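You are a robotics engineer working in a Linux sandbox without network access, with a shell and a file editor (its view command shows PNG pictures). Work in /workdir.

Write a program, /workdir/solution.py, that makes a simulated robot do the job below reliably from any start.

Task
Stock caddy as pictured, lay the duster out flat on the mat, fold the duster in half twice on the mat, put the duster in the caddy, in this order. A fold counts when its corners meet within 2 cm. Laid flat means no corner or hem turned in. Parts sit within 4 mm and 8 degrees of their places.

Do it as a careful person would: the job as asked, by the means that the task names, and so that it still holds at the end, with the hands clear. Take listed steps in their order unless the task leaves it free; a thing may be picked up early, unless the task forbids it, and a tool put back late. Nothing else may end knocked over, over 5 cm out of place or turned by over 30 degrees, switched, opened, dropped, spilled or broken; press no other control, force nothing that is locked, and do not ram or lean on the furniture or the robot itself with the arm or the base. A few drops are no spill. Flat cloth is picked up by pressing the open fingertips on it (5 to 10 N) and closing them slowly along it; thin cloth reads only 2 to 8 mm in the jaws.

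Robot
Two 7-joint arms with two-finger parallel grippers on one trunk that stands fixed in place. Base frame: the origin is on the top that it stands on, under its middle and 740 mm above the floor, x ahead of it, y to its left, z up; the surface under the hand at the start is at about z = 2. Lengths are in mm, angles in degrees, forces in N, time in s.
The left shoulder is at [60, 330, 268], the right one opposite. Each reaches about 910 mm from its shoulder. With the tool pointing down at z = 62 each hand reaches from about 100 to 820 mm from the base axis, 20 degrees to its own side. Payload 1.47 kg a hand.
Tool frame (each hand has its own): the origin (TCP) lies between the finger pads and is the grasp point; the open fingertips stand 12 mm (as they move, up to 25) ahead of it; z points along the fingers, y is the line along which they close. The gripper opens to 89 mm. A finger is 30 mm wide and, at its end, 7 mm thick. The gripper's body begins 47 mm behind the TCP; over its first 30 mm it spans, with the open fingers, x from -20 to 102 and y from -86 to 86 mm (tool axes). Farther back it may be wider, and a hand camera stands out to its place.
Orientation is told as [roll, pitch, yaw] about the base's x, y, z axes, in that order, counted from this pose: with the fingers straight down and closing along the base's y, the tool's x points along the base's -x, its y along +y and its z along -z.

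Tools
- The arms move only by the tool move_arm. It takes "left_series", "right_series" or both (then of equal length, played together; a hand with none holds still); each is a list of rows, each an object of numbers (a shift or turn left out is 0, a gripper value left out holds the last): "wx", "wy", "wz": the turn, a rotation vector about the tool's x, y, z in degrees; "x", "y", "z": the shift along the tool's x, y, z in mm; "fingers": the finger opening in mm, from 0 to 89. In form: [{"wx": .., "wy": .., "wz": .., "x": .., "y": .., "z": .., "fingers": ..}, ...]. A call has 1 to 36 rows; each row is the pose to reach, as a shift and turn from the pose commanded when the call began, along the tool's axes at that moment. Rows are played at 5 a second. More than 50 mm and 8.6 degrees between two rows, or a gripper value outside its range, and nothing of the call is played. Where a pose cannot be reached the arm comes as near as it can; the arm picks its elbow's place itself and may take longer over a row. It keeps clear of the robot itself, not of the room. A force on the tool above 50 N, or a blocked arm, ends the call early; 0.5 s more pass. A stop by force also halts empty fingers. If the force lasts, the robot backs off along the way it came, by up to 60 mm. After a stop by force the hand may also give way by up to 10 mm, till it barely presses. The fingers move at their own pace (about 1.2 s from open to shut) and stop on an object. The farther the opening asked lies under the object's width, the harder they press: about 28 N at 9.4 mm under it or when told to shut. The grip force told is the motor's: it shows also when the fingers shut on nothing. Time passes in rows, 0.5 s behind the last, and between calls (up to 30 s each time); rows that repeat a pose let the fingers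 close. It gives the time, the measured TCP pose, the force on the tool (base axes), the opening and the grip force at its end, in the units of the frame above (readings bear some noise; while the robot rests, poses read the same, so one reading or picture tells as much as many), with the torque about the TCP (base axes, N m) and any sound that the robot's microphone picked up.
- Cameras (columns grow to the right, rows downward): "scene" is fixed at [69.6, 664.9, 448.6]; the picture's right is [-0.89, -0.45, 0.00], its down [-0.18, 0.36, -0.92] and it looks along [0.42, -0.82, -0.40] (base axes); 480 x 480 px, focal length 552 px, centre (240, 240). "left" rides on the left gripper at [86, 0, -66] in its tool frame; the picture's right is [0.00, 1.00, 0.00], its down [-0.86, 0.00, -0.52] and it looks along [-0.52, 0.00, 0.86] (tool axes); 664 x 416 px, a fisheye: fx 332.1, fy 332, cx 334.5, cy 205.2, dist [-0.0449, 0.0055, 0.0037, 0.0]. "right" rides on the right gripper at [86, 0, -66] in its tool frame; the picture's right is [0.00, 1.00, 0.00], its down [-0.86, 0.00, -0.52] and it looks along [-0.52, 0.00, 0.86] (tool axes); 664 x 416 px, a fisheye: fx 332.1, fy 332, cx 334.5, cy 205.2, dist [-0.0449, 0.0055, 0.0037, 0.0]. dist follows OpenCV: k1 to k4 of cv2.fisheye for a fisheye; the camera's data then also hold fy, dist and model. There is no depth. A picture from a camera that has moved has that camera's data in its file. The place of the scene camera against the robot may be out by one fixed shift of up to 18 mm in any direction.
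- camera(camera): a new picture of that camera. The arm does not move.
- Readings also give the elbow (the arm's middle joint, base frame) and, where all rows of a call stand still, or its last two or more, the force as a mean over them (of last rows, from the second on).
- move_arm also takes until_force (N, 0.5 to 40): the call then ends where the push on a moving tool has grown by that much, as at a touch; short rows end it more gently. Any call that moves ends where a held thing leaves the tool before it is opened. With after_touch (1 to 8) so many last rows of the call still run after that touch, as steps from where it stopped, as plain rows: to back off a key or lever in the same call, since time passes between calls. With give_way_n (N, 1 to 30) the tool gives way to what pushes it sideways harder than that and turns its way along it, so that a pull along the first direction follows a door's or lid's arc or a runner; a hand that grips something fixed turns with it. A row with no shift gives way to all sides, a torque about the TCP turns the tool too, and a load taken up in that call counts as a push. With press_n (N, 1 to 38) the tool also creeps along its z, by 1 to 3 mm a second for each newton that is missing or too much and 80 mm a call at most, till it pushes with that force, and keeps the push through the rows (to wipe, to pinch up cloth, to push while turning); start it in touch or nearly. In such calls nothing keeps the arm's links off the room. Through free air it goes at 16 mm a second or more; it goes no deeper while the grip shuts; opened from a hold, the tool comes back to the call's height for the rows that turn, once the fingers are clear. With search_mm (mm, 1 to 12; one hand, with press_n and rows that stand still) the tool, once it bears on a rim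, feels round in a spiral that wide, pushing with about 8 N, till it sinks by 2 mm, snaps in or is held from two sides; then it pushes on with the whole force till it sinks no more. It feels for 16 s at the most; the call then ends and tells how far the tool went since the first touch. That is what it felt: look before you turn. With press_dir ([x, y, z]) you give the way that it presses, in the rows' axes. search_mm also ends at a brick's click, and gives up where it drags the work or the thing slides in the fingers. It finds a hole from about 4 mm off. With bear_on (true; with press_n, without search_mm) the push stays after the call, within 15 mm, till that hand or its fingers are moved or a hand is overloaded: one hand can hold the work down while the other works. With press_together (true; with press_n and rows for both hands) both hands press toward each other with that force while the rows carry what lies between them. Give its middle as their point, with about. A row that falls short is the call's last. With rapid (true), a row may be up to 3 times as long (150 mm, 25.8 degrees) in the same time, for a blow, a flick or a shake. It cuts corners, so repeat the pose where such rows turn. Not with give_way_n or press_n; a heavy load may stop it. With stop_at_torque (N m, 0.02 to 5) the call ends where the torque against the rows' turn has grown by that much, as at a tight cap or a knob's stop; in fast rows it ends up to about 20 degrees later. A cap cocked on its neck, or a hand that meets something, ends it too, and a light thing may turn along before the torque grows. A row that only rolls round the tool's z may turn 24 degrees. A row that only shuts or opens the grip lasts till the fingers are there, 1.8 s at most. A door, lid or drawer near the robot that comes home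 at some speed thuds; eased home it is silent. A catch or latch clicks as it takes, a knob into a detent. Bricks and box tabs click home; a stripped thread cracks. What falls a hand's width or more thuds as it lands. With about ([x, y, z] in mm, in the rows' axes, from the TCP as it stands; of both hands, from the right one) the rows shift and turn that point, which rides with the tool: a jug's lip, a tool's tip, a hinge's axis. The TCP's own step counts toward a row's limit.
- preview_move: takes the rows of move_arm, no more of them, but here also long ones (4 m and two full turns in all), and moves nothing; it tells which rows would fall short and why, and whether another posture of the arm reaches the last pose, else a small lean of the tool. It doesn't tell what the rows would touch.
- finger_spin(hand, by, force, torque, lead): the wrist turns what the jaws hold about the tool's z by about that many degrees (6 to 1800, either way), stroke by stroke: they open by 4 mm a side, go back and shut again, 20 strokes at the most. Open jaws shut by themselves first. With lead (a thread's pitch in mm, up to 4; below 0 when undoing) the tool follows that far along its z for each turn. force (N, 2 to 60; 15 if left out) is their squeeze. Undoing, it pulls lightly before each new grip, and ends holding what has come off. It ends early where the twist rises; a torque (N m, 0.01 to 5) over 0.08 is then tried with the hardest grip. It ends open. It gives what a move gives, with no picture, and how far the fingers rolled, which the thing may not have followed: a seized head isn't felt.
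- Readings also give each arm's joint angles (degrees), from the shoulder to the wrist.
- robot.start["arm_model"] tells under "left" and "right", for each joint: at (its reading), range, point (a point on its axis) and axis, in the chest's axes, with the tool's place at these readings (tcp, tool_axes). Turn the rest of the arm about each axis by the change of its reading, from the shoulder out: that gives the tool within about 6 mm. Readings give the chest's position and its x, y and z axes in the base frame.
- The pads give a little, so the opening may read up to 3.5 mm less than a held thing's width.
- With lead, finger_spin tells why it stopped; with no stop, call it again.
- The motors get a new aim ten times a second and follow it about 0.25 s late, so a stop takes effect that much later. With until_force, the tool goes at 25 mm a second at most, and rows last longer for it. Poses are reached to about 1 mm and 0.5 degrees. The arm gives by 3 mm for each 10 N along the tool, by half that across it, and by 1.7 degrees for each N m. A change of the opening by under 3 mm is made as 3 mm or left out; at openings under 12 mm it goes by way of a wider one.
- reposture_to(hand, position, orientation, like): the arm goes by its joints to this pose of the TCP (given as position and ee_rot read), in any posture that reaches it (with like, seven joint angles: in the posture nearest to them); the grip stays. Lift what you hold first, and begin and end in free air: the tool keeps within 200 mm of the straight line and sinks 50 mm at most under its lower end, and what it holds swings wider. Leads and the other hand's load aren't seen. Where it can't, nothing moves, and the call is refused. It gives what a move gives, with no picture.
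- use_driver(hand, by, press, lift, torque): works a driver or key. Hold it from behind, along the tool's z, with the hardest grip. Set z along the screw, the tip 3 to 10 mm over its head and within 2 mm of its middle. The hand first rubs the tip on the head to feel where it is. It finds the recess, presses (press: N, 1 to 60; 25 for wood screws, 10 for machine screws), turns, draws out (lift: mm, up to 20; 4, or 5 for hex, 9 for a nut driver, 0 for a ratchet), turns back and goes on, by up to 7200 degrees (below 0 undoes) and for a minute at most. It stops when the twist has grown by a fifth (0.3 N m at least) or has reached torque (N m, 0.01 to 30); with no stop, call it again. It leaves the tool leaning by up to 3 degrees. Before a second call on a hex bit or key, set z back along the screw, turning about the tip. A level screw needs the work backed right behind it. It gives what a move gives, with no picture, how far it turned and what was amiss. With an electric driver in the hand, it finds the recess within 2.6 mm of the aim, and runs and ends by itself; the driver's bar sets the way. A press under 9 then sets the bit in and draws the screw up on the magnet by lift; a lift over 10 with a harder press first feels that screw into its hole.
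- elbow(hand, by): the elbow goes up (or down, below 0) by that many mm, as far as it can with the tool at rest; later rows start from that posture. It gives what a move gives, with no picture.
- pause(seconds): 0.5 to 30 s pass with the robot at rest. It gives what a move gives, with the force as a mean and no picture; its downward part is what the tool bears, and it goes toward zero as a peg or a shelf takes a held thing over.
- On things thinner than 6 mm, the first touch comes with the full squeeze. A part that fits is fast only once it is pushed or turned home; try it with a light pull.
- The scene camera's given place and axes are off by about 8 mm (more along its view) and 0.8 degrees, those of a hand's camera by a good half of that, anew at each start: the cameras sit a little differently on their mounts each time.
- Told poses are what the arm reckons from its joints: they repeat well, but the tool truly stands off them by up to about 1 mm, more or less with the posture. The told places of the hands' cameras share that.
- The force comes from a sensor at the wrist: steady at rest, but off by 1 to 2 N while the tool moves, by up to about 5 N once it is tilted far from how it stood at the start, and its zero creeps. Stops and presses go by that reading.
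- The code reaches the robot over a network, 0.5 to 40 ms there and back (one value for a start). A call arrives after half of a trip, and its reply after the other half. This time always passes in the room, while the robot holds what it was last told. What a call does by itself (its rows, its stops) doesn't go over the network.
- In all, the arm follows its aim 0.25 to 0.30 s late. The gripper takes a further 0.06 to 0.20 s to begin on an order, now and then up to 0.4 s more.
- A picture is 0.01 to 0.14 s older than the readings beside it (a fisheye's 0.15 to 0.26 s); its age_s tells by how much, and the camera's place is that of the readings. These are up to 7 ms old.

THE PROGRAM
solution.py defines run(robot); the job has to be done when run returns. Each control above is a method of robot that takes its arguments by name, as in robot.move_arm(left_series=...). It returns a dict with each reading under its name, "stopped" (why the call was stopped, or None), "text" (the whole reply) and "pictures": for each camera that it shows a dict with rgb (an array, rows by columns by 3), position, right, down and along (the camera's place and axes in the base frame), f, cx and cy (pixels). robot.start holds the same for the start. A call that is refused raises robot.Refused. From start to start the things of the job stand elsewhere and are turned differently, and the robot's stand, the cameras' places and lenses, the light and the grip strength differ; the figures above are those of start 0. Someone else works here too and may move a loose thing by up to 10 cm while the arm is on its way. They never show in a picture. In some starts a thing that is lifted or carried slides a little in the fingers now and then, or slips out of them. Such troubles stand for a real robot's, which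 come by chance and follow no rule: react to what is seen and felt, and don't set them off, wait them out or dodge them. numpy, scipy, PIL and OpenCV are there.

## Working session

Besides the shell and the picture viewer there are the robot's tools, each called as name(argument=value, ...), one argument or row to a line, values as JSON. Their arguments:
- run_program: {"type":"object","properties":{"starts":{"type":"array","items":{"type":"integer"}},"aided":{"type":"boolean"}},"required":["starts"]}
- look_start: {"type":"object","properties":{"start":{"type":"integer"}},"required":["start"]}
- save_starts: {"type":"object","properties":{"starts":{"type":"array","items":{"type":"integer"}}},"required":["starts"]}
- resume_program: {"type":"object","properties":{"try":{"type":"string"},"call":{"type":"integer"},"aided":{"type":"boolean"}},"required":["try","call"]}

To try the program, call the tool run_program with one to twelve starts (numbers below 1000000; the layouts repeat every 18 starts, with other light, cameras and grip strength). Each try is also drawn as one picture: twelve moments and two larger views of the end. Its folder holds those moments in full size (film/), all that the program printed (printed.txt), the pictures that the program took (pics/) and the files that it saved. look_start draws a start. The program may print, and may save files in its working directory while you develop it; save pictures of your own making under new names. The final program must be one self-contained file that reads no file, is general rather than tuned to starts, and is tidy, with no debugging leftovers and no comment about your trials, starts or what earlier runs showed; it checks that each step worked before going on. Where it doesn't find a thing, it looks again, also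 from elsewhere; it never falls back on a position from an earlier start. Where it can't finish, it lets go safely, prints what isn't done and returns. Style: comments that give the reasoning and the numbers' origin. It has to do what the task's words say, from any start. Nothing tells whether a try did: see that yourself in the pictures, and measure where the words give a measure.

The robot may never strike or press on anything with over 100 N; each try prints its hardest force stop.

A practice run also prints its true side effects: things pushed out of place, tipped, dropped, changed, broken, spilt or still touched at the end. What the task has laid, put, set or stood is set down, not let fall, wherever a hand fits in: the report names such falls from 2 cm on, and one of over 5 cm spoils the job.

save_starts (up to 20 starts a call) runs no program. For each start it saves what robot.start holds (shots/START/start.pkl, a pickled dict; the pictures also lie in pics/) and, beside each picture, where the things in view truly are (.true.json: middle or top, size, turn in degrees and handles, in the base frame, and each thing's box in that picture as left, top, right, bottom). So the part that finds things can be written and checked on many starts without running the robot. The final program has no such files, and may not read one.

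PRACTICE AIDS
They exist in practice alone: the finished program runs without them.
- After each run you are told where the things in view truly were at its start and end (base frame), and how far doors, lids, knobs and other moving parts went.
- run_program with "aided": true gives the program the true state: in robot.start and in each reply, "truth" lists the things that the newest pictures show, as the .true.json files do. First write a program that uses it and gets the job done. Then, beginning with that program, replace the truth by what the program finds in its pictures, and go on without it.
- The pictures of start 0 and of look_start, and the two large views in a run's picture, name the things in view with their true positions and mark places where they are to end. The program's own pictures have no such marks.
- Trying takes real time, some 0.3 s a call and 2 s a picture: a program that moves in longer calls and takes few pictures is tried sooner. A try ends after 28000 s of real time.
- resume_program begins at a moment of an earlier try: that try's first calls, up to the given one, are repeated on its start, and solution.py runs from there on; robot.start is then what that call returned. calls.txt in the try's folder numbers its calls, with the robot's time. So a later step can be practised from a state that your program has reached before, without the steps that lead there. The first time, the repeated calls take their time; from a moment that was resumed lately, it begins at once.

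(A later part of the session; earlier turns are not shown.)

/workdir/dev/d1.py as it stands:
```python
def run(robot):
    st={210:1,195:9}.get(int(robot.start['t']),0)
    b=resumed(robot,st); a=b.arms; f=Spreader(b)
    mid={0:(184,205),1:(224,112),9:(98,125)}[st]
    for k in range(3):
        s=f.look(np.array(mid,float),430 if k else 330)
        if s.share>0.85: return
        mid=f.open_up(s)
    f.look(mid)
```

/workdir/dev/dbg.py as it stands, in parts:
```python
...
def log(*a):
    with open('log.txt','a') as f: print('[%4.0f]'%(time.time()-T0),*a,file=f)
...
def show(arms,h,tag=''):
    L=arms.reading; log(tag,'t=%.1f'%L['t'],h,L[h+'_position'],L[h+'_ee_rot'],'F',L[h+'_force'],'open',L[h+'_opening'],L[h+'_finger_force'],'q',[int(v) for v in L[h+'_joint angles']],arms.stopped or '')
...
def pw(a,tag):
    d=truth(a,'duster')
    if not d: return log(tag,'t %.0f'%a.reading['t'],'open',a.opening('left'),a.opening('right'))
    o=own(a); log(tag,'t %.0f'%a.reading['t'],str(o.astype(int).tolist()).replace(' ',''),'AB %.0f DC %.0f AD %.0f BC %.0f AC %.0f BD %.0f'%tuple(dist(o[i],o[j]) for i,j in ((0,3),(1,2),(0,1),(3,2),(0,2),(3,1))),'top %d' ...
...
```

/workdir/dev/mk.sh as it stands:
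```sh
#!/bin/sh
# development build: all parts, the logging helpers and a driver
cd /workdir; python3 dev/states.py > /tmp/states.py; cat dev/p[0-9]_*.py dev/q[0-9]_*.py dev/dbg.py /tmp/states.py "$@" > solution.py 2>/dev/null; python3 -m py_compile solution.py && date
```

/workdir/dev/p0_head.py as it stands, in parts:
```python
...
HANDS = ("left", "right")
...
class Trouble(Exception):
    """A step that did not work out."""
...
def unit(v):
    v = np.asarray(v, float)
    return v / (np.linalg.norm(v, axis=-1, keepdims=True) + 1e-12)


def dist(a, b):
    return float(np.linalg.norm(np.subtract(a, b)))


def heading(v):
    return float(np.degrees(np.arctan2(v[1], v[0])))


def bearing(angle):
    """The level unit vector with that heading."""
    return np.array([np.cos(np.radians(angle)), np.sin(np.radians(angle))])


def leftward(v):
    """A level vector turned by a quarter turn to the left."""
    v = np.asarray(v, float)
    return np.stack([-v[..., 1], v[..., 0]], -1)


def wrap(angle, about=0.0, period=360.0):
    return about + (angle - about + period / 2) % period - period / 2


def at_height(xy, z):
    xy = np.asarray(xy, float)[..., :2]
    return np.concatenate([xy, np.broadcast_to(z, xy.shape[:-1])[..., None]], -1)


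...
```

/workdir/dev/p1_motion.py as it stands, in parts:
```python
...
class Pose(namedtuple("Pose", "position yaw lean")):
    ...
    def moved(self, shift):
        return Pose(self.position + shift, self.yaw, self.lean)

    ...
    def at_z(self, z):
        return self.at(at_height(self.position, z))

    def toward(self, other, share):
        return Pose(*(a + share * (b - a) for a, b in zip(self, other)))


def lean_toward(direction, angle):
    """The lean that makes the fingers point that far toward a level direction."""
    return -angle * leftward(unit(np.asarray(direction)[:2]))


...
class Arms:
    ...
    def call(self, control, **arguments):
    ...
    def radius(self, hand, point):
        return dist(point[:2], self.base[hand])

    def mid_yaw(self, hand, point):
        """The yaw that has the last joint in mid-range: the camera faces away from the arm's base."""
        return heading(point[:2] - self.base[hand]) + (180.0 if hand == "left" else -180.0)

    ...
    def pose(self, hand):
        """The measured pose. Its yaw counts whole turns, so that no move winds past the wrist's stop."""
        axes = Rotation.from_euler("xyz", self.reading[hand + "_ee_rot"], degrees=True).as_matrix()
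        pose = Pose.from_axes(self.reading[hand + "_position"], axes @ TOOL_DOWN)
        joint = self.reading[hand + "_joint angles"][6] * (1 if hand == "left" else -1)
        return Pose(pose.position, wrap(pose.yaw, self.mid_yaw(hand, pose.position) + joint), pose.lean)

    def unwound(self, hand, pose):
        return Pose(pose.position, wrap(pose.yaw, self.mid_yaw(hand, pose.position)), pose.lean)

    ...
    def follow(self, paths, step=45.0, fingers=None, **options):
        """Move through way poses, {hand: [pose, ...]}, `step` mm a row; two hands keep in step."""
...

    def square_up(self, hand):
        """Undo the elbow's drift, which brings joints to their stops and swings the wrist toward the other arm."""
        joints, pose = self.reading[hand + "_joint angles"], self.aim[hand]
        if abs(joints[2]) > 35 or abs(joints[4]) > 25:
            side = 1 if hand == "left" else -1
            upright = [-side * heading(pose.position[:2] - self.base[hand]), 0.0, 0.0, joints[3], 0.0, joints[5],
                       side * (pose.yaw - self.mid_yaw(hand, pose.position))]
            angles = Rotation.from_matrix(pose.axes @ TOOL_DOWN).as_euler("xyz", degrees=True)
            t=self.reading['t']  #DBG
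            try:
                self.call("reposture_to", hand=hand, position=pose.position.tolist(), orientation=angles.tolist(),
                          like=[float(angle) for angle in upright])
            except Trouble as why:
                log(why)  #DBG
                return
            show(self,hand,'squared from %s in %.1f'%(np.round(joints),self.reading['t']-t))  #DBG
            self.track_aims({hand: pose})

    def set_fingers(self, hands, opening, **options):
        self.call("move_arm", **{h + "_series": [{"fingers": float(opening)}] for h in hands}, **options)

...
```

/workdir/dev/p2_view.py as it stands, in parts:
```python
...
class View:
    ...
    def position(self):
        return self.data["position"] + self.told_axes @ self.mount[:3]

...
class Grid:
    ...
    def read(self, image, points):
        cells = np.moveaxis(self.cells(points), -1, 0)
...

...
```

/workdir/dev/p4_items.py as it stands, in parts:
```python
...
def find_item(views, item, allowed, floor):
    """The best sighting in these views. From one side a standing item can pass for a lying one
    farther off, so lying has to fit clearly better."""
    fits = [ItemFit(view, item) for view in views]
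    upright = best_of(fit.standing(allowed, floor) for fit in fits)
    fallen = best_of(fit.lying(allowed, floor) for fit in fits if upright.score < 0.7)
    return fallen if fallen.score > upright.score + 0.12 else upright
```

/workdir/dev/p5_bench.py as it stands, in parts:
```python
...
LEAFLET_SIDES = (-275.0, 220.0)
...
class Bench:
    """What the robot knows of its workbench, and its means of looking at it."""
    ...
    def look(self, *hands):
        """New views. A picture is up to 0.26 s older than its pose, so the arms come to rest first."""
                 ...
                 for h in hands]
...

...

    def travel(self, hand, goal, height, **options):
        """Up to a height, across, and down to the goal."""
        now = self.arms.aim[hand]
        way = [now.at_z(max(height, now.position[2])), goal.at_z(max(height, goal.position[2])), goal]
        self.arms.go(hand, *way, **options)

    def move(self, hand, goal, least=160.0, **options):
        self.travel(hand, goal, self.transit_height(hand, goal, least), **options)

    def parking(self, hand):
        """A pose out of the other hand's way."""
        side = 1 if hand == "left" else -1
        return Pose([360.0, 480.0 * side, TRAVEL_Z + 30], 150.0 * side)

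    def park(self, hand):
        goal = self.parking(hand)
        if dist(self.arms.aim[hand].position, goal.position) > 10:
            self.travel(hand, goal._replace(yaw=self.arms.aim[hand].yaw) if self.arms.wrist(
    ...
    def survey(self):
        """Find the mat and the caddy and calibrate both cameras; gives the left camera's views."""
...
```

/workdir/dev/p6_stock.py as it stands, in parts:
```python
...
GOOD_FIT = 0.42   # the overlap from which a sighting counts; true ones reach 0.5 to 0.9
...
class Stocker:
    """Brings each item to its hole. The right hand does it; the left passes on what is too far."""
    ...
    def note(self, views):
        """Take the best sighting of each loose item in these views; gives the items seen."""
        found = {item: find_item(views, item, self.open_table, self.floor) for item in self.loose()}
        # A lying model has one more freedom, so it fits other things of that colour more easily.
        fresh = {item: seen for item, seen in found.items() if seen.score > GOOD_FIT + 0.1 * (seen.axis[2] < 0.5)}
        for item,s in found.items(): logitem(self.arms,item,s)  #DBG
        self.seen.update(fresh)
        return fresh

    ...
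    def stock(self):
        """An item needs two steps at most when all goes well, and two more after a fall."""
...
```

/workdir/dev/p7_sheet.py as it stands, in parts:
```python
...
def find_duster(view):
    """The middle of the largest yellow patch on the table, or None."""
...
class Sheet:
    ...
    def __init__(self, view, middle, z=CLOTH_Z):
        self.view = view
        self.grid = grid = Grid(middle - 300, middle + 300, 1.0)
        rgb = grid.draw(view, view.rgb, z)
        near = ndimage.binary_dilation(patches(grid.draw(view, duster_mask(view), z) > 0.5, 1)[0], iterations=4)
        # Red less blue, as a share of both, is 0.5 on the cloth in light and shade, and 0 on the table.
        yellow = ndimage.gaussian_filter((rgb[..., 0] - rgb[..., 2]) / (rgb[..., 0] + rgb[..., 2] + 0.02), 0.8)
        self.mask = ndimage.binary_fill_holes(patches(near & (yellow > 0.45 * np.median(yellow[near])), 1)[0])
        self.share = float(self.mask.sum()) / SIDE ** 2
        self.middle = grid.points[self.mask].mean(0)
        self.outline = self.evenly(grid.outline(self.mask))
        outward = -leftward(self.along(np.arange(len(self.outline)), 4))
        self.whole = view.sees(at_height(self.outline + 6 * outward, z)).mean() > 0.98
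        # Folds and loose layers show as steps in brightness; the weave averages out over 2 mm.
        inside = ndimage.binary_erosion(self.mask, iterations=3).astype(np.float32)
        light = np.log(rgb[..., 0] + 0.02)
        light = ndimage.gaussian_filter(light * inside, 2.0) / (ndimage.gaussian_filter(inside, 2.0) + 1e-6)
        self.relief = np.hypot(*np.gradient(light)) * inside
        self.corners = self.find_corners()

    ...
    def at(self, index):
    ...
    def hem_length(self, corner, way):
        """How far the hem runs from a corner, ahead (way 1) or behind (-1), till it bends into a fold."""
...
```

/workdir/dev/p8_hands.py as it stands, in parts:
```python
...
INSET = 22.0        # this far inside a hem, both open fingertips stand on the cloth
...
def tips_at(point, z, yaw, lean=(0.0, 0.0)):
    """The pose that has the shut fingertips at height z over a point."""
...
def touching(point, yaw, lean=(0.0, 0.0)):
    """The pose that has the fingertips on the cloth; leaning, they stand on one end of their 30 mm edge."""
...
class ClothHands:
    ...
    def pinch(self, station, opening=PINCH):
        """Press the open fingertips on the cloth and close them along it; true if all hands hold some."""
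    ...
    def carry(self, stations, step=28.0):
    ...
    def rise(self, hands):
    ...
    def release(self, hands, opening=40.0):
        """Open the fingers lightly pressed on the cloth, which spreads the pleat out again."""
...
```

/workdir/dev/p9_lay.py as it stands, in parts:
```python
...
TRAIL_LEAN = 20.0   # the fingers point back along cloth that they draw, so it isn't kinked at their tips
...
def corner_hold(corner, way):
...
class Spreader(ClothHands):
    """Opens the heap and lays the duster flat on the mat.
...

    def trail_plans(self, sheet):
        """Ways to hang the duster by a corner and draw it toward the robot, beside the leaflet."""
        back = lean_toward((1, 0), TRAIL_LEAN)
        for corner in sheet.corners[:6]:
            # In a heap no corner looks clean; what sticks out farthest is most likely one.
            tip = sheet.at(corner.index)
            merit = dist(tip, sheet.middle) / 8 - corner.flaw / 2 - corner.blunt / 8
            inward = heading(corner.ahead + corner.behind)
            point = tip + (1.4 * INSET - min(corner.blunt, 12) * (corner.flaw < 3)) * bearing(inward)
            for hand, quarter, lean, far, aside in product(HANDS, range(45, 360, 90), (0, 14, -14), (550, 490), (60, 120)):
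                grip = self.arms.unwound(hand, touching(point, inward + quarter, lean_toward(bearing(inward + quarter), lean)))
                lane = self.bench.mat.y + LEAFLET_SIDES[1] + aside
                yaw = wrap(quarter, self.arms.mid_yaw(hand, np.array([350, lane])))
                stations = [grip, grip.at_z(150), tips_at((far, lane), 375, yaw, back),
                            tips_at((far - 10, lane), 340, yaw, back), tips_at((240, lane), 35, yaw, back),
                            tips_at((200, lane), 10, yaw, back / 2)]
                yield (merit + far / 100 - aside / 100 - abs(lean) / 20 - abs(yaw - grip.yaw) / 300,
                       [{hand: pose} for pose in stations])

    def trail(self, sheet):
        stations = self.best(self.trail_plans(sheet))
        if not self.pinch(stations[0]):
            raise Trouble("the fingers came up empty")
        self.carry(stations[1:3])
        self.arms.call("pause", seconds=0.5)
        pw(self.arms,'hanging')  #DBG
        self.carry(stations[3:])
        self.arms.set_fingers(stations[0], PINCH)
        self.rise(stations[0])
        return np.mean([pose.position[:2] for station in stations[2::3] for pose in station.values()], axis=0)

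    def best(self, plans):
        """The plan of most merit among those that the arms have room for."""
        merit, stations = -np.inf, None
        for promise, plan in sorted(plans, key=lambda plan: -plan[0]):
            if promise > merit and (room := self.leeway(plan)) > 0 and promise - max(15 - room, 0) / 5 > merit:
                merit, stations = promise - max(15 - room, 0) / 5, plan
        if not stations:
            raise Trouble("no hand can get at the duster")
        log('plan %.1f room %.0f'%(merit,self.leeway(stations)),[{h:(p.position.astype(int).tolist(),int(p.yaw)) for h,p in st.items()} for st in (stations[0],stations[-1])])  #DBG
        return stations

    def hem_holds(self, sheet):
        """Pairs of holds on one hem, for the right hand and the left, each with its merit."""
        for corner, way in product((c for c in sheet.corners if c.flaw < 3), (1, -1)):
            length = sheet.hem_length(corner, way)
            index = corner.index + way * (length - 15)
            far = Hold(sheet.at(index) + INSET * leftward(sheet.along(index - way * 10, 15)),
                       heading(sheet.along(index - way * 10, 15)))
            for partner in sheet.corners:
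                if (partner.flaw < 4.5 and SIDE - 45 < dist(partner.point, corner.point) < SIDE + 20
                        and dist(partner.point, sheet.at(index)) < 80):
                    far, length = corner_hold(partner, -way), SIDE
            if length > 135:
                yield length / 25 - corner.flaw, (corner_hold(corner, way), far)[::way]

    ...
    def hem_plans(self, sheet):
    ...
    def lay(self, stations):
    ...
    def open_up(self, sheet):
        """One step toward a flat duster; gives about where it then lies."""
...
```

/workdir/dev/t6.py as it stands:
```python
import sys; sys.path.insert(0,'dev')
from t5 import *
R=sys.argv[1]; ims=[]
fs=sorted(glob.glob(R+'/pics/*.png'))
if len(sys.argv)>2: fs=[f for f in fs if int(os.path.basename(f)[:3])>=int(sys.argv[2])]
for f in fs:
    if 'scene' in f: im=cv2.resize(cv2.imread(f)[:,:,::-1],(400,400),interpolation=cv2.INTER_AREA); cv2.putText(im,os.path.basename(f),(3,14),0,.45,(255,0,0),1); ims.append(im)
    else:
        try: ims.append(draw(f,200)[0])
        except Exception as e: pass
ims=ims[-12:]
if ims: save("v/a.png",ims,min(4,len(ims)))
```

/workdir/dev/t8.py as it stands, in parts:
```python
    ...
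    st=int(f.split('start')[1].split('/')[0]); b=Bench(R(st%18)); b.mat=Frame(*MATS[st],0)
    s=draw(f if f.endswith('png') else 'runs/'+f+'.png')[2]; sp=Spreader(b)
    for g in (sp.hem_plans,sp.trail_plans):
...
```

resume_program(
  try="044_start9",
  call=114,
  aided=true,
)

```text
start 9: the program crashed; ended at 210 s after 5 calls; force stops 0; side effects: none; picture: runs/046_start9/film.png
truly, at the start (base frame, mm): screen spray middle [289.0, 102.0, 58.0], turned -68.0 degrees; swab tube middle [301.0, 206.0, 45.0], turned 130.0 degrees; air blower middle [363.0, 276.0, 54.0], turned -91.0 degrees; keyboard brush middle [255.0, 13.0, 48.0], turned -136.0 degrees; putty pot middle [492.0, 124.0, 30.0], turned -142.0 degrees; duster middle [98.0, 125.0, 17.0], its own corners [[162.0, 186.0, 1.0], [172.0, 107.0, 19.0], [18.0, 69.0, 2.0], [10.0, 177.0, 1.0]], 25% lying open; mat top [247.0, -200.0, 2.0], turned -90.0 degrees; caddy top [188.0, -525.0, 4.0], turned -90.0 degrees; leaflet middle [546.0, -220.0, 133.0], turned -90.0 degrees; caddy middle [217.0, -525.0, 15.0], turned -90.0 degrees
truly, at the end (base frame, mm): screen spray middle [314.0, -435.0, 62.0], turned -98.0 degrees; swab tube middle [315.0, -478.0, 49.0], turned 100.0 degrees; air blower middle [315.0, -528.0, 58.0], turned -121.0 degrees; keyboard brush middle [314.0, -576.0, 52.0], turned -166.0 degrees; putty pot middle [314.0, -617.0, 34.0], turned 156.0 degrees; duster middle [98.0, 125.0, 17.0], its own corners [[162.0, 186.0, 1.0], [172.0, 107.0, 19.0], [18.0, 69.0, 2.0], [10.0, 177.0, 1.0]], 25% lying open; mat top [247.0, -200.0, 2.0], turned -90.0 degrees; caddy top [188.0, -525.0, 4.0], turned -90.0 degrees; red t-shirt middle [248.0, 537.0, 30.0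], its own corners (two of the hem, then the upper outer ends) [[213.0, 548.0, 2.0], [223.0, 606.0, 2.0], [204.0, 569.0, 23.0], [283.0, 537.0, 2.0]], the middle of its top edge [281.0, 601.0, 2.0], 21% lying open
Traceback (most recent call last):
  File "solution.py", line 1567, in open_up
    stations = self.best(self.hem_plans(sheet))
  File "solution.py", line 1510, in best
    raise Trouble("no hand can get at the duster")
<run_path>.Trouble: no hand can get at the duster

During handling of the above exception, another exception occurred:

Traceback (most recent call last):
  File "solution.py", line 1614, in run
    mid=f.open_up(s)
  File "solution.py", line 1569, in open_up
    return self.trail(sheet)
           ~~~~~~~~~~^^^^^^^
  File "solution.py", line 1493, in trail
    if not self.pinch(stations[0]):
           ~~~~~~~~~~^^^^^^^^^^^^^
  File "solution.py", line 1395, in pinch
    self.level(self.approach(station, opening), opening)
               ~~~~~~~~~~~~~^^^^^^^^^^^^^^^^^^
  File "solution.py", line 1383, in approach
    self.bench.move(hand, station[hand].at_z(CLEAR_Z), CLEAR_Z, fingers=opening)
    ~~~~~~~~~~~~~~~^^^^^^^^^^^^^^^^^^^^^^^^^^^^^^^^^^^^^^^^^^^^^^^^^^^^^^^^^^^^^
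  File "solution.py", line 826, in move
    self.travel(hand, goal, self.transit_height(hand, goal, least), **options)
    ~~~~~~~~~~~^^^^^^^^^^^^^^^^^^^^^^^^^^^^^^^^^^^^^^^^^^^^^^^^^^^^^^^^^^^^^^^
  File "solution.py", line 823, in travel
    self.arms.go(hand, *way, **options)
    ~~~~~~~~~~~~^^^^^^^^^^^^^^^^^^^^^^^
  File "solution.py", line 257, in go
    self.go_both({hand: poses}, **options)
    ~~~~~~~~~~~~^^^^^^^^^^^^^^^^^^^^^^^^^^
  File "solution.py", line 261, in go_both
    raise Trouble(f"{' and '.join(paths)} hand did not arrive: {self.stopped or 'out of reach'}")
<run_path>.Trouble: left hand did not arrive: out of reach
```

```bash
cd /workdir; cat > dev/rep.sh <<'E'
#!/bin/sh
# a run: its log and a montage of its duster maps
cd /workdir; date; R=${1:-$(ls -d runs/* | tail -1)}; sed 's/stopped in row.*as was asked/STOP/; s/; the commanded pose.*//' $R/log.txt | grep -v "${2:-zzzz}" | cut -c1-230
rm -f v/a.png; python3 dev/t6.py $R
E
sh dev/rep.sh runs/045_start1; cat runs/046_start9/log.txt | cut -c1-250; tail -7 runs/046_start9/calls.txt
```

```text
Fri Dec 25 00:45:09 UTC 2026
[ 254] LOOK 0.25 t 220 [[336,105,1],[279,57,5],[128,122,2],[194,207,10]] AB 175 DC 164 AD 75 BC 108 AC 209 BD 172 top 52 0.27 open 88.8 46.0
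[ 254]     [([127, 76], 3.0, 1, 76, 51), ([338, 107], 3.9, 4, 32, 32), ([129, 147], 4.2, 7, 57, 53)]
[ 254] plan 16.4 room 18 [{'left': ([306, 122, 27], 286)}, {'left': ([195, 29, 34], 135)}]
[ 265] squared from [-16. -31.  58. 154.  35.  49. 120.] in 1.7 t=230.1 left [306.1, 122.4, 109.8] [0.0, 0.1, -73.3] F [-0.5, 0.2, 0.0] open 30.0 0.0 q [27, -17, 13, 156, 6, 41, 142] 
[ 277] level {'left': (1.57, 8.0, 28.7)}
[ 280] level {'left': (1.68, 7.4, 28.5)}
[ 283] level {'left': (1.59, 8.2, 28.2)}
[ 287] level {'left': (1.15, 7.8, 28.0)}
[ 291] level {'left': (0.63, 7.6, 28.0)}
[ 302] pinched t 244 [[340,112,1],[280,50,1],[127,121,2],[192,206,10]] AB 176 DC 169 AD 86 BC 107 AC 213 BD 179 top 44 0.27 open 2.1 46.0
[ 307] eased t 245 [[336,112,1],[280,52,1],[127,121,2],[192,206,10]] AB 172 DC 168 AD 82 BC 107 AC 209 BD 178 top 44 0.27 open 2.1 46.0
[ 331] hanging t 252 [[516,24,357],[642,7,140],[504,-3,40],[624,-14,186]] AB 206 DC 171 AD 252 BC 189 AC 318 BD 54 top 383 0.14 open 2.1 46.0
[ 359] LOOK 0.38 t 264 [[229,54,1],[423,61,61],[501,-5,1],[381,133,1]] AB 171 DC 118 AD 203 BC 183 AC 278 BD 103 top 61 0.41 open 88.8 46.0
[ 359]     [([496, -6], 0.5, 1, 30, 38), ([379, 130], 1.0, 2, 204, 55), ([485, -54], 1.9, 0, 38, 105), ([189, 25], 4.2, 5, 279, 203)]
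[ 359] plan 22.4 room 26 [{'left': ([225, 27, 27], 142)}, {'left': ([195, 29, 34], 135)}]
[ 372] level {'left': (0.01, 3.4, 27.8)}
[ 388] pinched t 276 [[233,43,1],[428,51,52],[501,-5,1],[366,130,1]] AB 159 DC 105 AD 202 BC 191 AC 272 BD 113 top 52 0.4 open 3.6 46.0
[ 394] eased t 278 [[232,44,1],[427,50,52],[501,-5,1],[366,130,1]] AB 159 DC 105 AD 202 BC 191 AC 273 BD 113 top 52 0.4 open 3.6 46.0
[ 420] hanging t 284 [[556,42,342],[601,19,179],[622,-3,103],[519,-1,204]] AB 149 DC 82 AD 171 BC 144 AC 252 BD 88 top 392 0.1 open 3.6 46.0
[ 456] LOOK 0.31 t 295 [[210,51,1],[425,25,5],[487,-67,7],[317,29,1]] AB 109 DC 111 AD 217 BC 195 AC 301 BD 108 top 29 0.34 open 88.8 46.0
[ 456]     [([409, 66], 2.6, 3, 31, 145), ([168, 34], 3.0, 4, 32, 187)]
[ 456] plan 7.7 room 19 [{'left': ([207, 25, 28], 199), 'right': ([386, 42, 28], -174)}, {'left': ([485, -129, 32], 90), 'right': ([485, -331, 32], -270)}]
[ 500] level {'left': (0.59, 10.3, 28.2), 'right': (-0.5, 7.8, 27.2)}
[ 507] level {'left': (0.14, 6.8, 28.3), 'right': (-0.44, 7.9, 27.2)}
[ 557] pinched t 324 [[205,51,3],[418,37,8],[485,-64,4],[315,34,2]] AB 111 DC 121 AD 214 BC 196 AC 303 BD 103 top 23 0.31 open 8.0 6.7
[ 567] eased t 326 [[212,56,1],[418,35,6],[485,-64,5],[315,34,2]] AB 105 DC 120 AD 207 BC 196 AC 298 BD 103 top 23 0.32 open 2.3 2.1
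[ 601] taut 200 + -5 of 40 [-0.3 -5.3  0.3] [-0.4  5.6 -1.3] True
[ 601] hanging t 332 [[224,-109,235],[215,-361,275],[231,-323,59],[197,-106,100]] AB 138 DC 220 AD 255 BC 223 AC 277 BD 310 top 291 0.12 open 2.7 2.1
[ 624] laid t 336 [[448,-115,14],[479,-358,5],[309,-340,2],[329,-108,4]] AB 120 DC 171 AD 245 BC 233 AC 265 BD 292 top 32 0.58 open 2.7 2.1
[ 631] released t 338 [[432,-125,9],[456,-348,5],[308,-341,2],[329,-108,3]] AB 105 DC 148 AD 224 BC 234 AC 249 BD 272 top 31 0.58 open 39.7 39.9
[ 643] LOOK 0.58 t 347 [[434,-114,8],[466,-351,19],[308,-341,2],[329,-108,3]] AB 105 DC 159 AD 239 BC 234 AC 260 BD 279 top 31 0.61 open 88.8 39.9
[ 643]     [([328, -110], 0.9, 1, 43, 29), ([308, -339], 1.8, 1, 144, 118), ([490, -100], 2.9, 4, 32, 36), ([498, -345], 3.2, 3, 210, 31)]
[ 253] LOOK 0.25 t 205 [[162,186,1],[172,107,19],[18,69,2],[10,177,1]] AB 152 DC 160 AD 82 BC 108 AC 186 BD 177 top 57 0.25 open 60.1 88.8
[ 253]     [([176, 190], 2.4, 2, 30, 73), ([177, 109], 3.7, 1, 71, 29), ([7, 176], 3.9, 4, 34, 54), ([29, 33], 4.5, 17, 99, 45)]
[ 253] plan 15.3 room 15 [{'left': ([152, 180, 30], 84)}, {'left': ([195, 79, 34], 225)}]
113 195.3 s pause
114 195.3 s camera
115 200.8 s move_arm
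116 204.4 s move_arm
117 205.4 s pause
118 205.4 s camera
119 210.3 s move_arm
```

View /workdir/v/a.png

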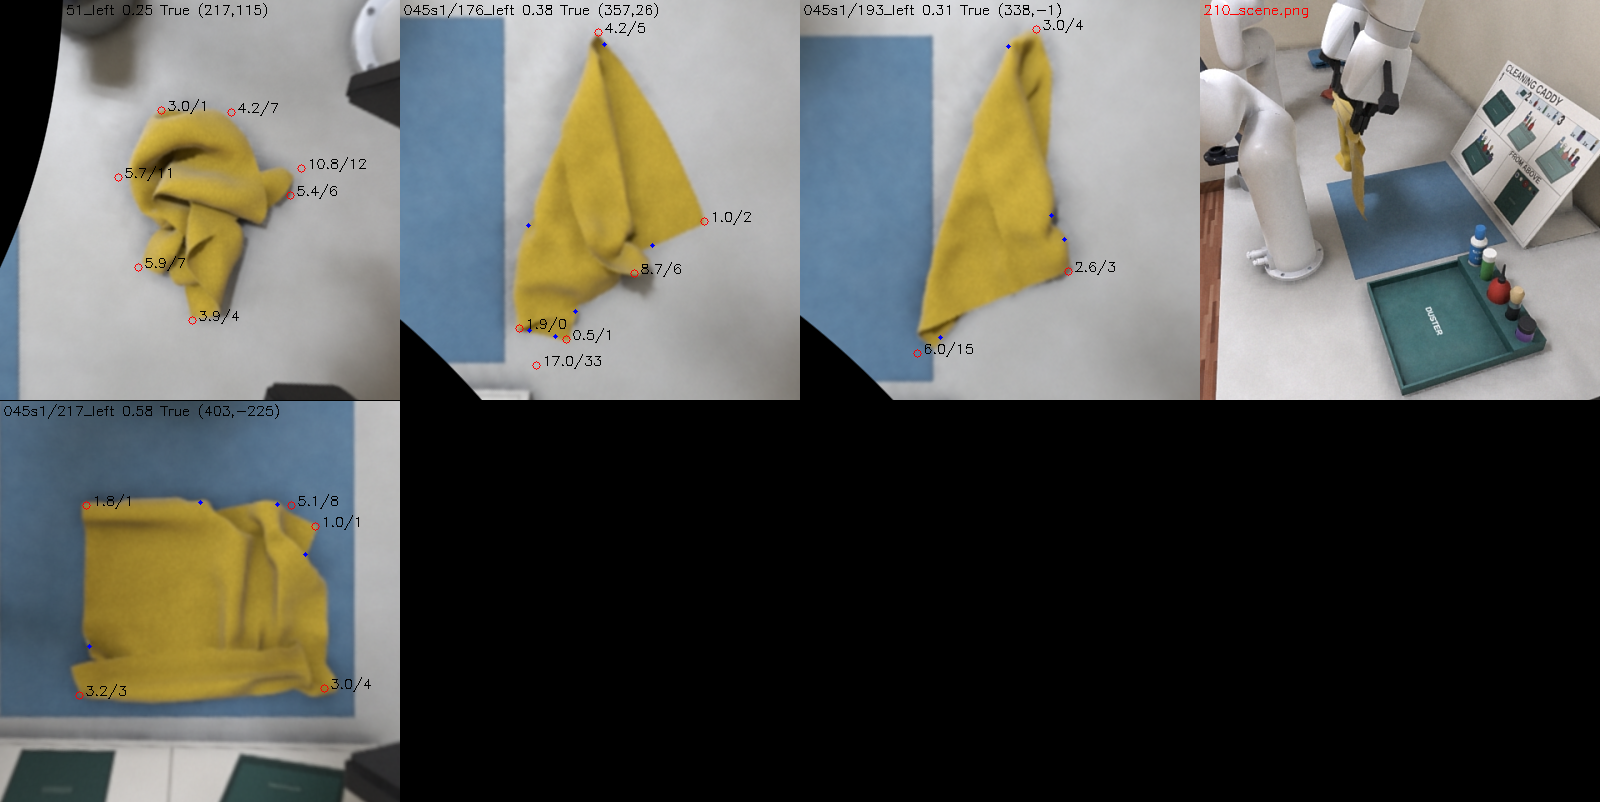

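```bash
cd /workdir; python3 - <<'E'
s=open('dev/p9_lay.py').read()
i=s.index('    def trail_plans'); j=s.index('    def best(self')
s=s[:i]+'''    def trail_plans(self, sheet):
        """Ways to hang the duster by a corner and draw it away from the robot, beside the leaflet."""
        back = lean_toward((-1, 0), TRAIL_LEAN)
        for corner in sheet.corners[:6]:
            tip, inward = sheet.at(corner.index), heading(corner.ahead + corner.behind)
            if self.heaped:
                # In a heap no corner looks clean; what sticks out farthest is most likely one.
                merit = dist(tip, sheet.middle) / 8 - corner.flaw / 2 - corner.blunt / 8
            else:
                # Hung from its side, a long shape loses its lengthwise folds.
                hems = sheet.hem_length(corner, 1) + sheet.hem_length(corner, -1)
                across = abs(unit(tip - sheet.middle) @ leftward(sheet.long_axis))
                merit = min(hems, 300) / 150 + 3 * across - corner.flaw - corner.blunt / 16
            point = tip + (1.4 * INSET - min(corner.blunt, 12) * (corner.flaw < 3)) * bearing(inward)
            for hand, quarter, lean, far, aside in product(HANDS, range(45, 360, 90), (0, 14, -14), (560, 510), (0, 50)):
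                grip = self.arms.unwound(hand, touching(point, inward + quarter, lean_toward(bearing(inward + quarter), lean)))
                lane = max(self.bench.mat.y + LEAFLET_SIDES[1] + 60, 70) + aside
                yaw = wrap(180 + quarter, self.arms.mid_yaw(hand, np.array([350, lane])))
                stations = [grip, grip.at_z(150), tips_at((180, lane), 375, yaw, back),
                            tips_at((190, lane), 330, yaw, back), tips_at((far - 70, lane), 35, yaw, back / 2),
                            tips_at((far, lane), 8, yaw)]
                yield (merit + far / 100 - aside / 100 - abs(lean) / 20 - abs(yaw - grip.yaw) / 300,
                       [{hand: pose} for pose in stations])

    def trail(self, sheet):
        stations = self.best(self.trail_plans(sheet))
        if not self.pinch(stations[0]):
            raise Trouble("the fingers came up empty")
        self.carry(stations[1:3])
        self.heaped = False
        self.arms.call("pause", seconds=0.5)
        pw(self.arms,'hanging')  #DBG
        self.carry(stations[3:])
        self.release(stations[0])
        return np.mean([pose.position[:2] for station in stations[2::3] for pose in station.values()], axis=0)

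'''+s[j:]
s=s.replace('''    def trail_plans(self, sheet):''','''    heaped = True

    def trail_plans(self, sheet):''')
s=s.replace("(c for c in sheet.corners if c.flaw < 3), (1, -1)","(c for c in sheet.corners if c.flaw < 2.2), (1, -1)")
s=s.replace('''            if length > 135:
                yield length / 25 - corner.flaw, (corner_hold(corner, way), far)[::way]''','''            if length > 135 and sheet.share > 0.5:
                yield length / 25 - corner.flaw, (corner_hold(corner, way), far)[::way]''')
s=s.replace('''            stations = self.best(self.hem_plans(sheet))
        except Trouble:
            return self.trail(sheet)
        return self.lay(stations)''','''            stations = self.best(self.hem_plans(sheet))
        except Trouble:
            stations = None
        return self.lay(stations) if stations else self.trail(sheet)''')
open('dev/p9_lay.py','w').write(s)

s=open('dev/p7_sheet.py').read()
s=s.replace('''        self.outline = self.evenly''','''        self.long_axis = np.linalg.eigh(np.cov(grid.points[self.mask].T))[1][:, 1]
        self.outline = self.evenly''')
open('dev/p7_sheet.py','w').write(s)

s=open('dev/p5_bench.py').read()
i=s.index('    def travel(self'); j=s.index('    def move(self')
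s=s[:i]+'''    def travel(self, hand, goal, height, **options):
        """Up to a height, across, and down to the goal; the way across bends round the arm's base."""
        arms = self.arms
        for last_try in (False, True):
            now = arms.aim[hand]
            start, end = (pose.at_z(max(height, pose.position[2])) for pose in (now, arms.unwound(hand, goal)))
            half = start.toward(end, 0.5)
            short = min(280.0, max(arms.radius(hand, pose.position) for pose in (start, end))) - arms.radius(hand, half.position)
            half = half.moved(at_height(max(short, 0.0) * unit(half.position[:2] - arms.base[hand]), 0.0))
            if arms.follow({hand: [start, half, end, goal]}, **options):
                return
            if arms.stopped or last_try:
                raise Trouble(f"the {hand} hand did not arrive: {arms.stopped or 'out of reach'}")
            show(arms,hand,'SHORT of %s'%(goal,))  #DBG
            arms.square_up(hand, tolerance=5.0)

'''+s[j:]
open('dev/p5_bench.py','w').write(s)
s=open('dev/p1_motion.py').read()
s=s.replace("def square_up(self, hand):","def square_up(self, hand, tolerance=30.0):").replace("if abs(joints[2]) > 35 or abs(joints[4]) > 25:","if max(abs(joints[2]), abs(joints[4])) > tolerance:")
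open('dev/p1_motion.py','w').write(s)
E
cat > dev/d2.py <<'E'
def run(robot):
    b=Bench(robot); a=b.arms
    views=b.survey(); log('t',b.arms.reading['t'],b.mat,b.caddy)
    pickle.dump((b.mounts,tuple(b.mat),tuple(b.caddy)),open('state.pkl','wb'))
    mid=find_duster(views[0])
    Stocker(b,views).stock()
    log('STOCKED',a.reading['t']); f=Spreader(b)
    for k in range(3):
        s=f.look(np.array(mid,float),430 if k else 330)
        if s.share>0.85: return
        try: mid=f.open_up(s)
        except Trouble as why: log('TROUBLE',why); a.set_fingers(HANDS,40); f.rise(HANDS)
    f.look(mid)
E
sh dev/mk.sh dev/d2.py; python3 dev/t8.py 020_start0/pics/168_right 044_start9/pics/005_left; sed -i 's/sp=Spreader(b)/sp=Spreader(b); sp.heaped=s.share<0.28/' dev/t8.py; python3 dev/t8.py 045_start1/pics/176_left
```

```text
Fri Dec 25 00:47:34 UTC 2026
020_start0/pics/168_right hem_plans no hand can get at the duster
  0.0s
plan 17.4 room 13 [{'left': ([241, 248, 30], 227)}, {'left': ([560, 180, 33], 225)}]
  0.3s
044_start9/pics/005_left hem_plans no hand can get at the duster
  0.0s
plan 16.1 room 21 [{'left': ([150, 174, 30], 93)}, {'left': ([510, 130, 33], 45)}]
  0.3s
045_start1/pics/176_left hem_plans no hand can get at the duster
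  0.0s
plan 8.9 room 16 [{'left': ([368, 102, 28], 292)}, {'left': ([560, 70, 33], 225)}]
  0.1s
```

run_program(
  starts=[2,4,7,8],
  aided=true,
)

```text
start 2: the program crashed; ended at 24 s after 21 calls; force stops 0; side effects: none; picture: runs/047_start2/film.png
truly, at the start (base frame, mm): screen spray middle [302.0, 315.0, 58.0], turned -14.0 degrees; swab tube middle [376.0, 29.0, 45.0], turned -26.0 degrees; air blower middle [520.0, 182.0, 54.0], turned -3.0 degrees; keyboard brush middle [458.0, 77.0, 48.0], turned -132.0 degrees; putty pot middle [393.0, 108.0, 30.0], turned -130.0 degrees; duster middle [209.0, 108.0, 17.0], its own corners [[311.0, 153.0, 11.0], [273.0, 82.0, 23.0], [110.0, 74.0, 1.0], [196.0, 190.0, 1.0]], 25% lying open; mat top [297.0, -200.0, 2.0], turned -90.0 degrees; caddy top [238.0, -525.0, 4.0], turned -90.0 degrees; leaflet middle [587.0, -209.0, 133.0], turned -89.0 degrees
truly, at the end (base frame, mm): screen spray middle [302.0, 315.0, 58.0], turned -14.0 degrees; swab tube middle [376.0, 29.0, 45.0], turned -26.0 degrees; air blower middle [520.0, 182.0, 54.0], turned -3.0 degrees; keyboard brush middle [458.0, 77.0, 48.0], turned -132.0 degrees; putty pot middle [393.0, 108.0, 30.0], turned -130.0 degrees; duster middle [209.0, 108.0, 17.0], its own corners [[311.0, 153.0, 11.0], [273.0, 82.0, 23.0], [110.0, 74.0, 1.0], [196.0, 190.0, 1.0]], 25% lying open; mat top [297.0, -200.0, 2.0], turned -90.0 degrees; caddy top [238.0, -525.0, 4.0], turned -90.0 degrees; red t-shirt middle [298.0, 537.0, 30.0], its own corners (two of the hem, then the upper outer ends) [[263.0, 548.0, 2.0], [273.0, 606.0, 2.0], [254.0, 569.0, 23.0], [333.0, 537.0, 2.0]], the middle of its top edge [331.0, 601.0, 2.0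], 21% lying open; caddy middle [267.0, -525.0, 15.0], turned -90.0 degrees; leaflet middle [587.0, -209.0, 133.0], turned -89.0 degrees
Traceback (most recent call last):
  File "solution.py", line 1630, in run
    Stocker(b,views).stock()
    ~~~~~~~~~~~~~~~~~~~~~~^^
  File "solution.py", line 1195, in stock
    self.advance(item)
    ~~~~~~~~~~~~^^^^^^
  File "solution.py", line 1168, in advance
    hand, grasp = self.hover(item)
                  ~~~~~~~~~~^^^^^^
  File "solution.py", line 1003, in hover
    if item not in self.note([self.bench.look(hand)]):
                   ~~~~~~~~~^^^^^^^^^^^^^^^^^^^^^^^^^
  File "solution.py", line 928, in note
    fresh = {item: seen for item, seen in found.items() if seen.score > GOOD_FIT + 0.1 * (seen.axis[2] < 0.5)}
                                                                                          ~~~~~~~~~^^^
TypeError: 'NoneType' object is not subscriptable

start 4: the program crashed; ended at 50 s after 33 calls; force stops 0; side effects: none; picture: runs/047_start4/film.png
truly, at the start (base frame, mm): screen spray middle [639.0, 163.0, 58.0], turned 112.0 degrees; swab tube middle [412.0, 263.0, 45.0], turned 108.0 degrees; air blower middle [398.0, 18.0, 54.0], turned -117.0 degrees; keyboard brush middle [681.0, 22.0, 48.0], turned 88.0 degrees; putty pot middle [487.0, 105.0, 30.0], turned 70.0 degrees; duster middle [248.0, 19.0, 16.0], its own corners [[351.0, 48.0, 1.0], [299.0, -10.0, 20.0], [159.0, -67.0, 1.0], [164.0, 65.0, 16.0]], 26% lying open; mat top [347.0, -250.0, 2.0], turned -90.0 degrees; caddy top [288.0, -575.0, 4.0], turned -90.0 degrees; leaflet middle [646.0, -270.0, 133.0], turned -90.0 degrees; caddy middle [317.0, -575.0, 15.0], turned -90.0 degrees; red t-shirt middle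 [348.0, 487.0, 30.0], its own corners (two of the hem, then the upper outer ends) [[313.0, 498.0, 2.0], [323.0, 556.0, 2.0], [304.0, 519.0, 23.0], [383.0, 487.0, 2.0]], the middle of its top edge [381.0, 551.0, 2.0], 21% lying open
truly, at the end (base frame, mm): screen spray middle [397.0, -139.0, 60.0], turned 112.0 degrees; swab tube middle [412.0, 263.0, 45.0], turned 108.0 degrees; air blower middle [398.0, 18.0, 54.0], turned -117.0 degrees; keyboard brush middle [681.0, 22.0, 48.0], turned 88.0 degrees; putty pot middle [487.0, 105.0, 30.0], turned 70.0 degrees; duster middle [248.0, 19.0, 16.0], its own corners [[351.0, 48.0, 1.0], [299.0, -10.0, 20.0], [159.0, -67.0, 1.0], [164.0, 65.0, 16.0]], 26% lying open; mat top [347.0, -250.0, 2.0], turned -90.0 degrees; caddy top [288.0, -575.0, 4.0], turned -90.0 degrees; leaflet middle [646.0, -270.0, 133.0], turned -90.0 degrees; red t-shirt middle [348.0, 487.0, 30.0], its own corners (two of the hem, then the upper outer ends) [[313.0, 498.0, 2.0], [323.0, 556.0, 2.0], [304.0, 519.0, 23.0], [383.0, 487.0, 2.0]], the middle of its top edge [381.0, 551.0, 2.0], 21% lying open
Traceback (most recent call last):
  File "solution.py", line 1630, in run
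    Stocker(b,views).stock()
    ~~~~~~~~~~~~~~~~~~~~~~^^
  File "solution.py", line 1195, in stock
    self.advance(item)
    ~~~~~~~~~~~~^^^^^^
  File "solution.py", line 1168, in advance
    hand, grasp = self.hover(item)
                  ~~~~~~~~~~^^^^^^
  File "solution.py", line 1003, in hover
    if item not in self.note([self.bench.look(hand)]):
                   ~~~~~~~~~^^^^^^^^^^^^^^^^^^^^^^^^^
  File "solution.py", line 928, in note
    fresh = {item: seen for item, seen in found.items() if seen.score > GOOD_FIT + 0.1 * (seen.axis[2] < 0.5)}
                                                                                          ~~~~~~~~~^^^
TypeError: 'NoneType' object is not subscriptable

start 7: the program crashed; ended at 28 s after 21 calls; force stops 0; side effects: none; picture: runs/047_start7/film.png
truly, at the start (base frame, mm): screen spray middle [451.0, 214.0, 58.0], turned 72.0 degrees; swab tube middle [540.0, 110.0, 45.0], turned -105.0 degrees; air blower middle [470.0, 146.0, 54.0], turned -159.0 degrees; keyboard brush middle [340.0, 80.0, 48.0], turned -101.0 degrees; putty pot middle [552.0, 161.0, 30.0], turned 98.0 degrees; duster middle [253.0, 138.0, 20.0], its own corners [[342.0, 182.0, 5.0], [339.0, 108.0, 11.0], [184.0, 137.0, 2.0], [229.0, 216.0, 1.0]], 23% lying open; mat top [347.0, -150.0, 2.0], turned -90.0 degrees; caddy top [288.0, -475.0, 4.0], turned -90.0 degrees; leaflet middle [640.0, -164.0, 133.0], turned -89.0 degrees
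truly, at the end (base frame, mm): screen spray middle [451.0, 214.0, 58.0], turned 72.0 degrees; swab tube middle [540.0, 110.0, 45.0], turned -105.0 degrees; air blower middle [470.0, 146.0, 54.0], turned -159.0 degrees; keyboard brush middle [340.0, 80.0, 48.0], turned -101.0 degrees; putty pot middle [552.0, 161.0, 30.0], turned 98.0 degrees; duster middle [253.0, 138.0, 20.0], its own corners [[342.0, 182.0, 5.0], [339.0, 108.0, 11.0], [184.0, 137.0, 2.0], [229.0, 216.0, 1.0]], 23% lying open; mat top [347.0, -150.0, 2.0], turned -90.0 degrees; caddy top [288.0, -475.0, 4.0], turned -90.0 degrees; red t-shirt middle [348.0, 587.0, 30.0], its own corners (two of the hem, then the upper outer ends) [[313.0, 598.0, 2.0], [323.0, 656.0, 2.0], [304.0, 619.0, 23.0], [383.0, 587.0, 2.0]], the middle of its top edge [381.0, 651.0, 2.0], 21% lying open; leaflet middle [640.0, -164.0, 133.0], turned -89.0 degrees
Traceback (most recent call last):
  File "solution.py", line 1630, in run
    Stocker(b,views).stock()
    ~~~~~~~~~~~~~~~~~~~~~~^^
  File "solution.py", line 1195, in stock
    self.advance(item)
    ~~~~~~~~~~~~^^^^^^
  File "solution.py", line 1168, in advance
    hand, grasp = self.hover(item)
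                  ~~~~~~~~~~^^^^^^
  File "solution.py", line 1003, in hover
    if item not in self.note([self.bench.look(hand)]):
                   ~~~~~~~~~^^^^^^^^^^^^^^^^^^^^^^^^^
  File "solution.py", line 928, in note
    fresh = {item: seen for item, seen in found.items() if seen.score > GOOD_FIT + 0.1 * (seen.axis[2] < 0.5)}
                                                                                          ~~~~~~~~~^^^
TypeError: 'NoneType' object is not subscriptable

start 8: the program crashed; ended at 33 s after 22 calls; force stops 0; side effects: none; picture: runs/047_start8/film.png
truly, at the start (base frame, mm): screen spray middle [401.0, -34.0, 58.0], turned -29.0 degrees; swab tube middle [242.0, -8.0, 45.0], turned 78.0 degrees; air blower middle [375.0, 93.0, 54.0], turned 99.0 degrees; keyboard brush middle [462.0, 99.0, 48.0], turned 77.0 degrees; putty pot middle [582.0, 49.0, 30.0], turned -84.0 degrees; duster middle [148.0, 68.0, 19.0], its own corners [[236.0, 132.0, 19.0], [211.0, 48.0, 18.0], [78.0, 25.0, 1.0], [62.0, 120.0, 6.0]], 23% lying open; mat top [297.0, -250.0, 2.0], turned -90.0 degrees; caddy top [238.0, -575.0, 4.0], turned -90.0 degrees; leaflet middle [594.0, -267.0, 133.0], turned -91.0 degrees; caddy middle [267.0, -575.0, 15.0], turned -90.0 degrees
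truly, at the end (base frame, mm): screen spray middle [401.0, -34.0, 58.0], turned -29.0 degrees; swab tube middle [242.0, -8.0, 45.0], turned 78.0 degrees; air blower middle [375.0, 93.0, 54.0], turned 99.0 degrees; keyboard brush middle [462.0, 99.0, 48.0], turned 77.0 degrees; putty pot middle [582.0, 49.0, 30.0], turned -84.0 degrees; duster middle [148.0, 68.0, 19.0], its own corners [[236.0, 132.0, 19.0], [211.0, 48.0, 18.0], [78.0, 25.0, 1.0], [62.0, 120.0, 6.0]], 23% lying open; mat top [297.0, -250.0, 2.0], turned -90.0 degrees; leaflet middle [594.0, -267.0, 133.0], turned -91.0 degrees; red t-shirt middle [298.0, 487.0, 30.0], its own corners (two of the hem, then the upper outer ends) [[263.0, 498.0, 2.0], [273.0, 556.0, 2.0], [254.0, 519.0, 23.0], [333.0, 487.0, 2.0]], the middle of its top edge [332.0, 550.0, 2.0], 21% lying open
Traceback (most recent call last):
  File "solution.py", line 1630, in run
    Stocker(b,views).stock()
    ~~~~~~~~~~~~~~~~~~~~~~^^
  File "solution.py", line 1195, in stock
    self.advance(item)
    ~~~~~~~~~~~~^^^^^^
  File "solution.py", line 1168, in advance
    hand, grasp = self.hover(item)
                  ~~~~~~~~~~^^^^^^
  File "solution.py", line 1003, in hover
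    if item not in self.note([self.bench.look(hand)]):
                   ~~~~~~~~~^^^^^^^^^^^^^^^^^^^^^^^^^
  File "solution.py", line 928, in note
    fresh = {item: seen for item, seen in found.items() if seen.score > GOOD_FIT + 0.1 * (seen.axis[2] < 0.5)}
                                                                                          ~~~~~~~~~^^^
TypeError: 'NoneType' object is not subscriptable
```

```bash
cd /workdir; python3 - <<'E'
s=open('dev/p6_stock.py').read()
s=s.replace("""        # A lying model has one more freedom, so it fits other things of that colour more easily.
""","").replace("seen.score > GOOD_FIT + 0.1 * (seen.axis[2] < 0.5)}","seen.score > GOOD_FIT}")
open('dev/p6_stock.py','w').write(s)
s=open('dev/p4_items.py').read()
s=s.replace("fallen.score > upright.score + 0.12 else","fallen.score > max(upright.score, 0.4) + 0.12 else")
open('dev/p4_items.py','w').write(s)
s=open('dev/dbg.py').read()
s+='''def run(robot):
    import traceback
    try: drive(robot)
    except Exception: log('CRASH',traceback.format_exc()[-900:])
'''
open('dev/dbg.py','w').write(s)
E
sed -i 's/^def run(/def drive(/' dev/d1.py dev/d2.py; sh dev/mk.sh dev/d2.py; python3 -m pyflakes solution.py 2>&1 | head
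```

```text
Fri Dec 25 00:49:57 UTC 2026
python3.13: No module named pyflakes
```

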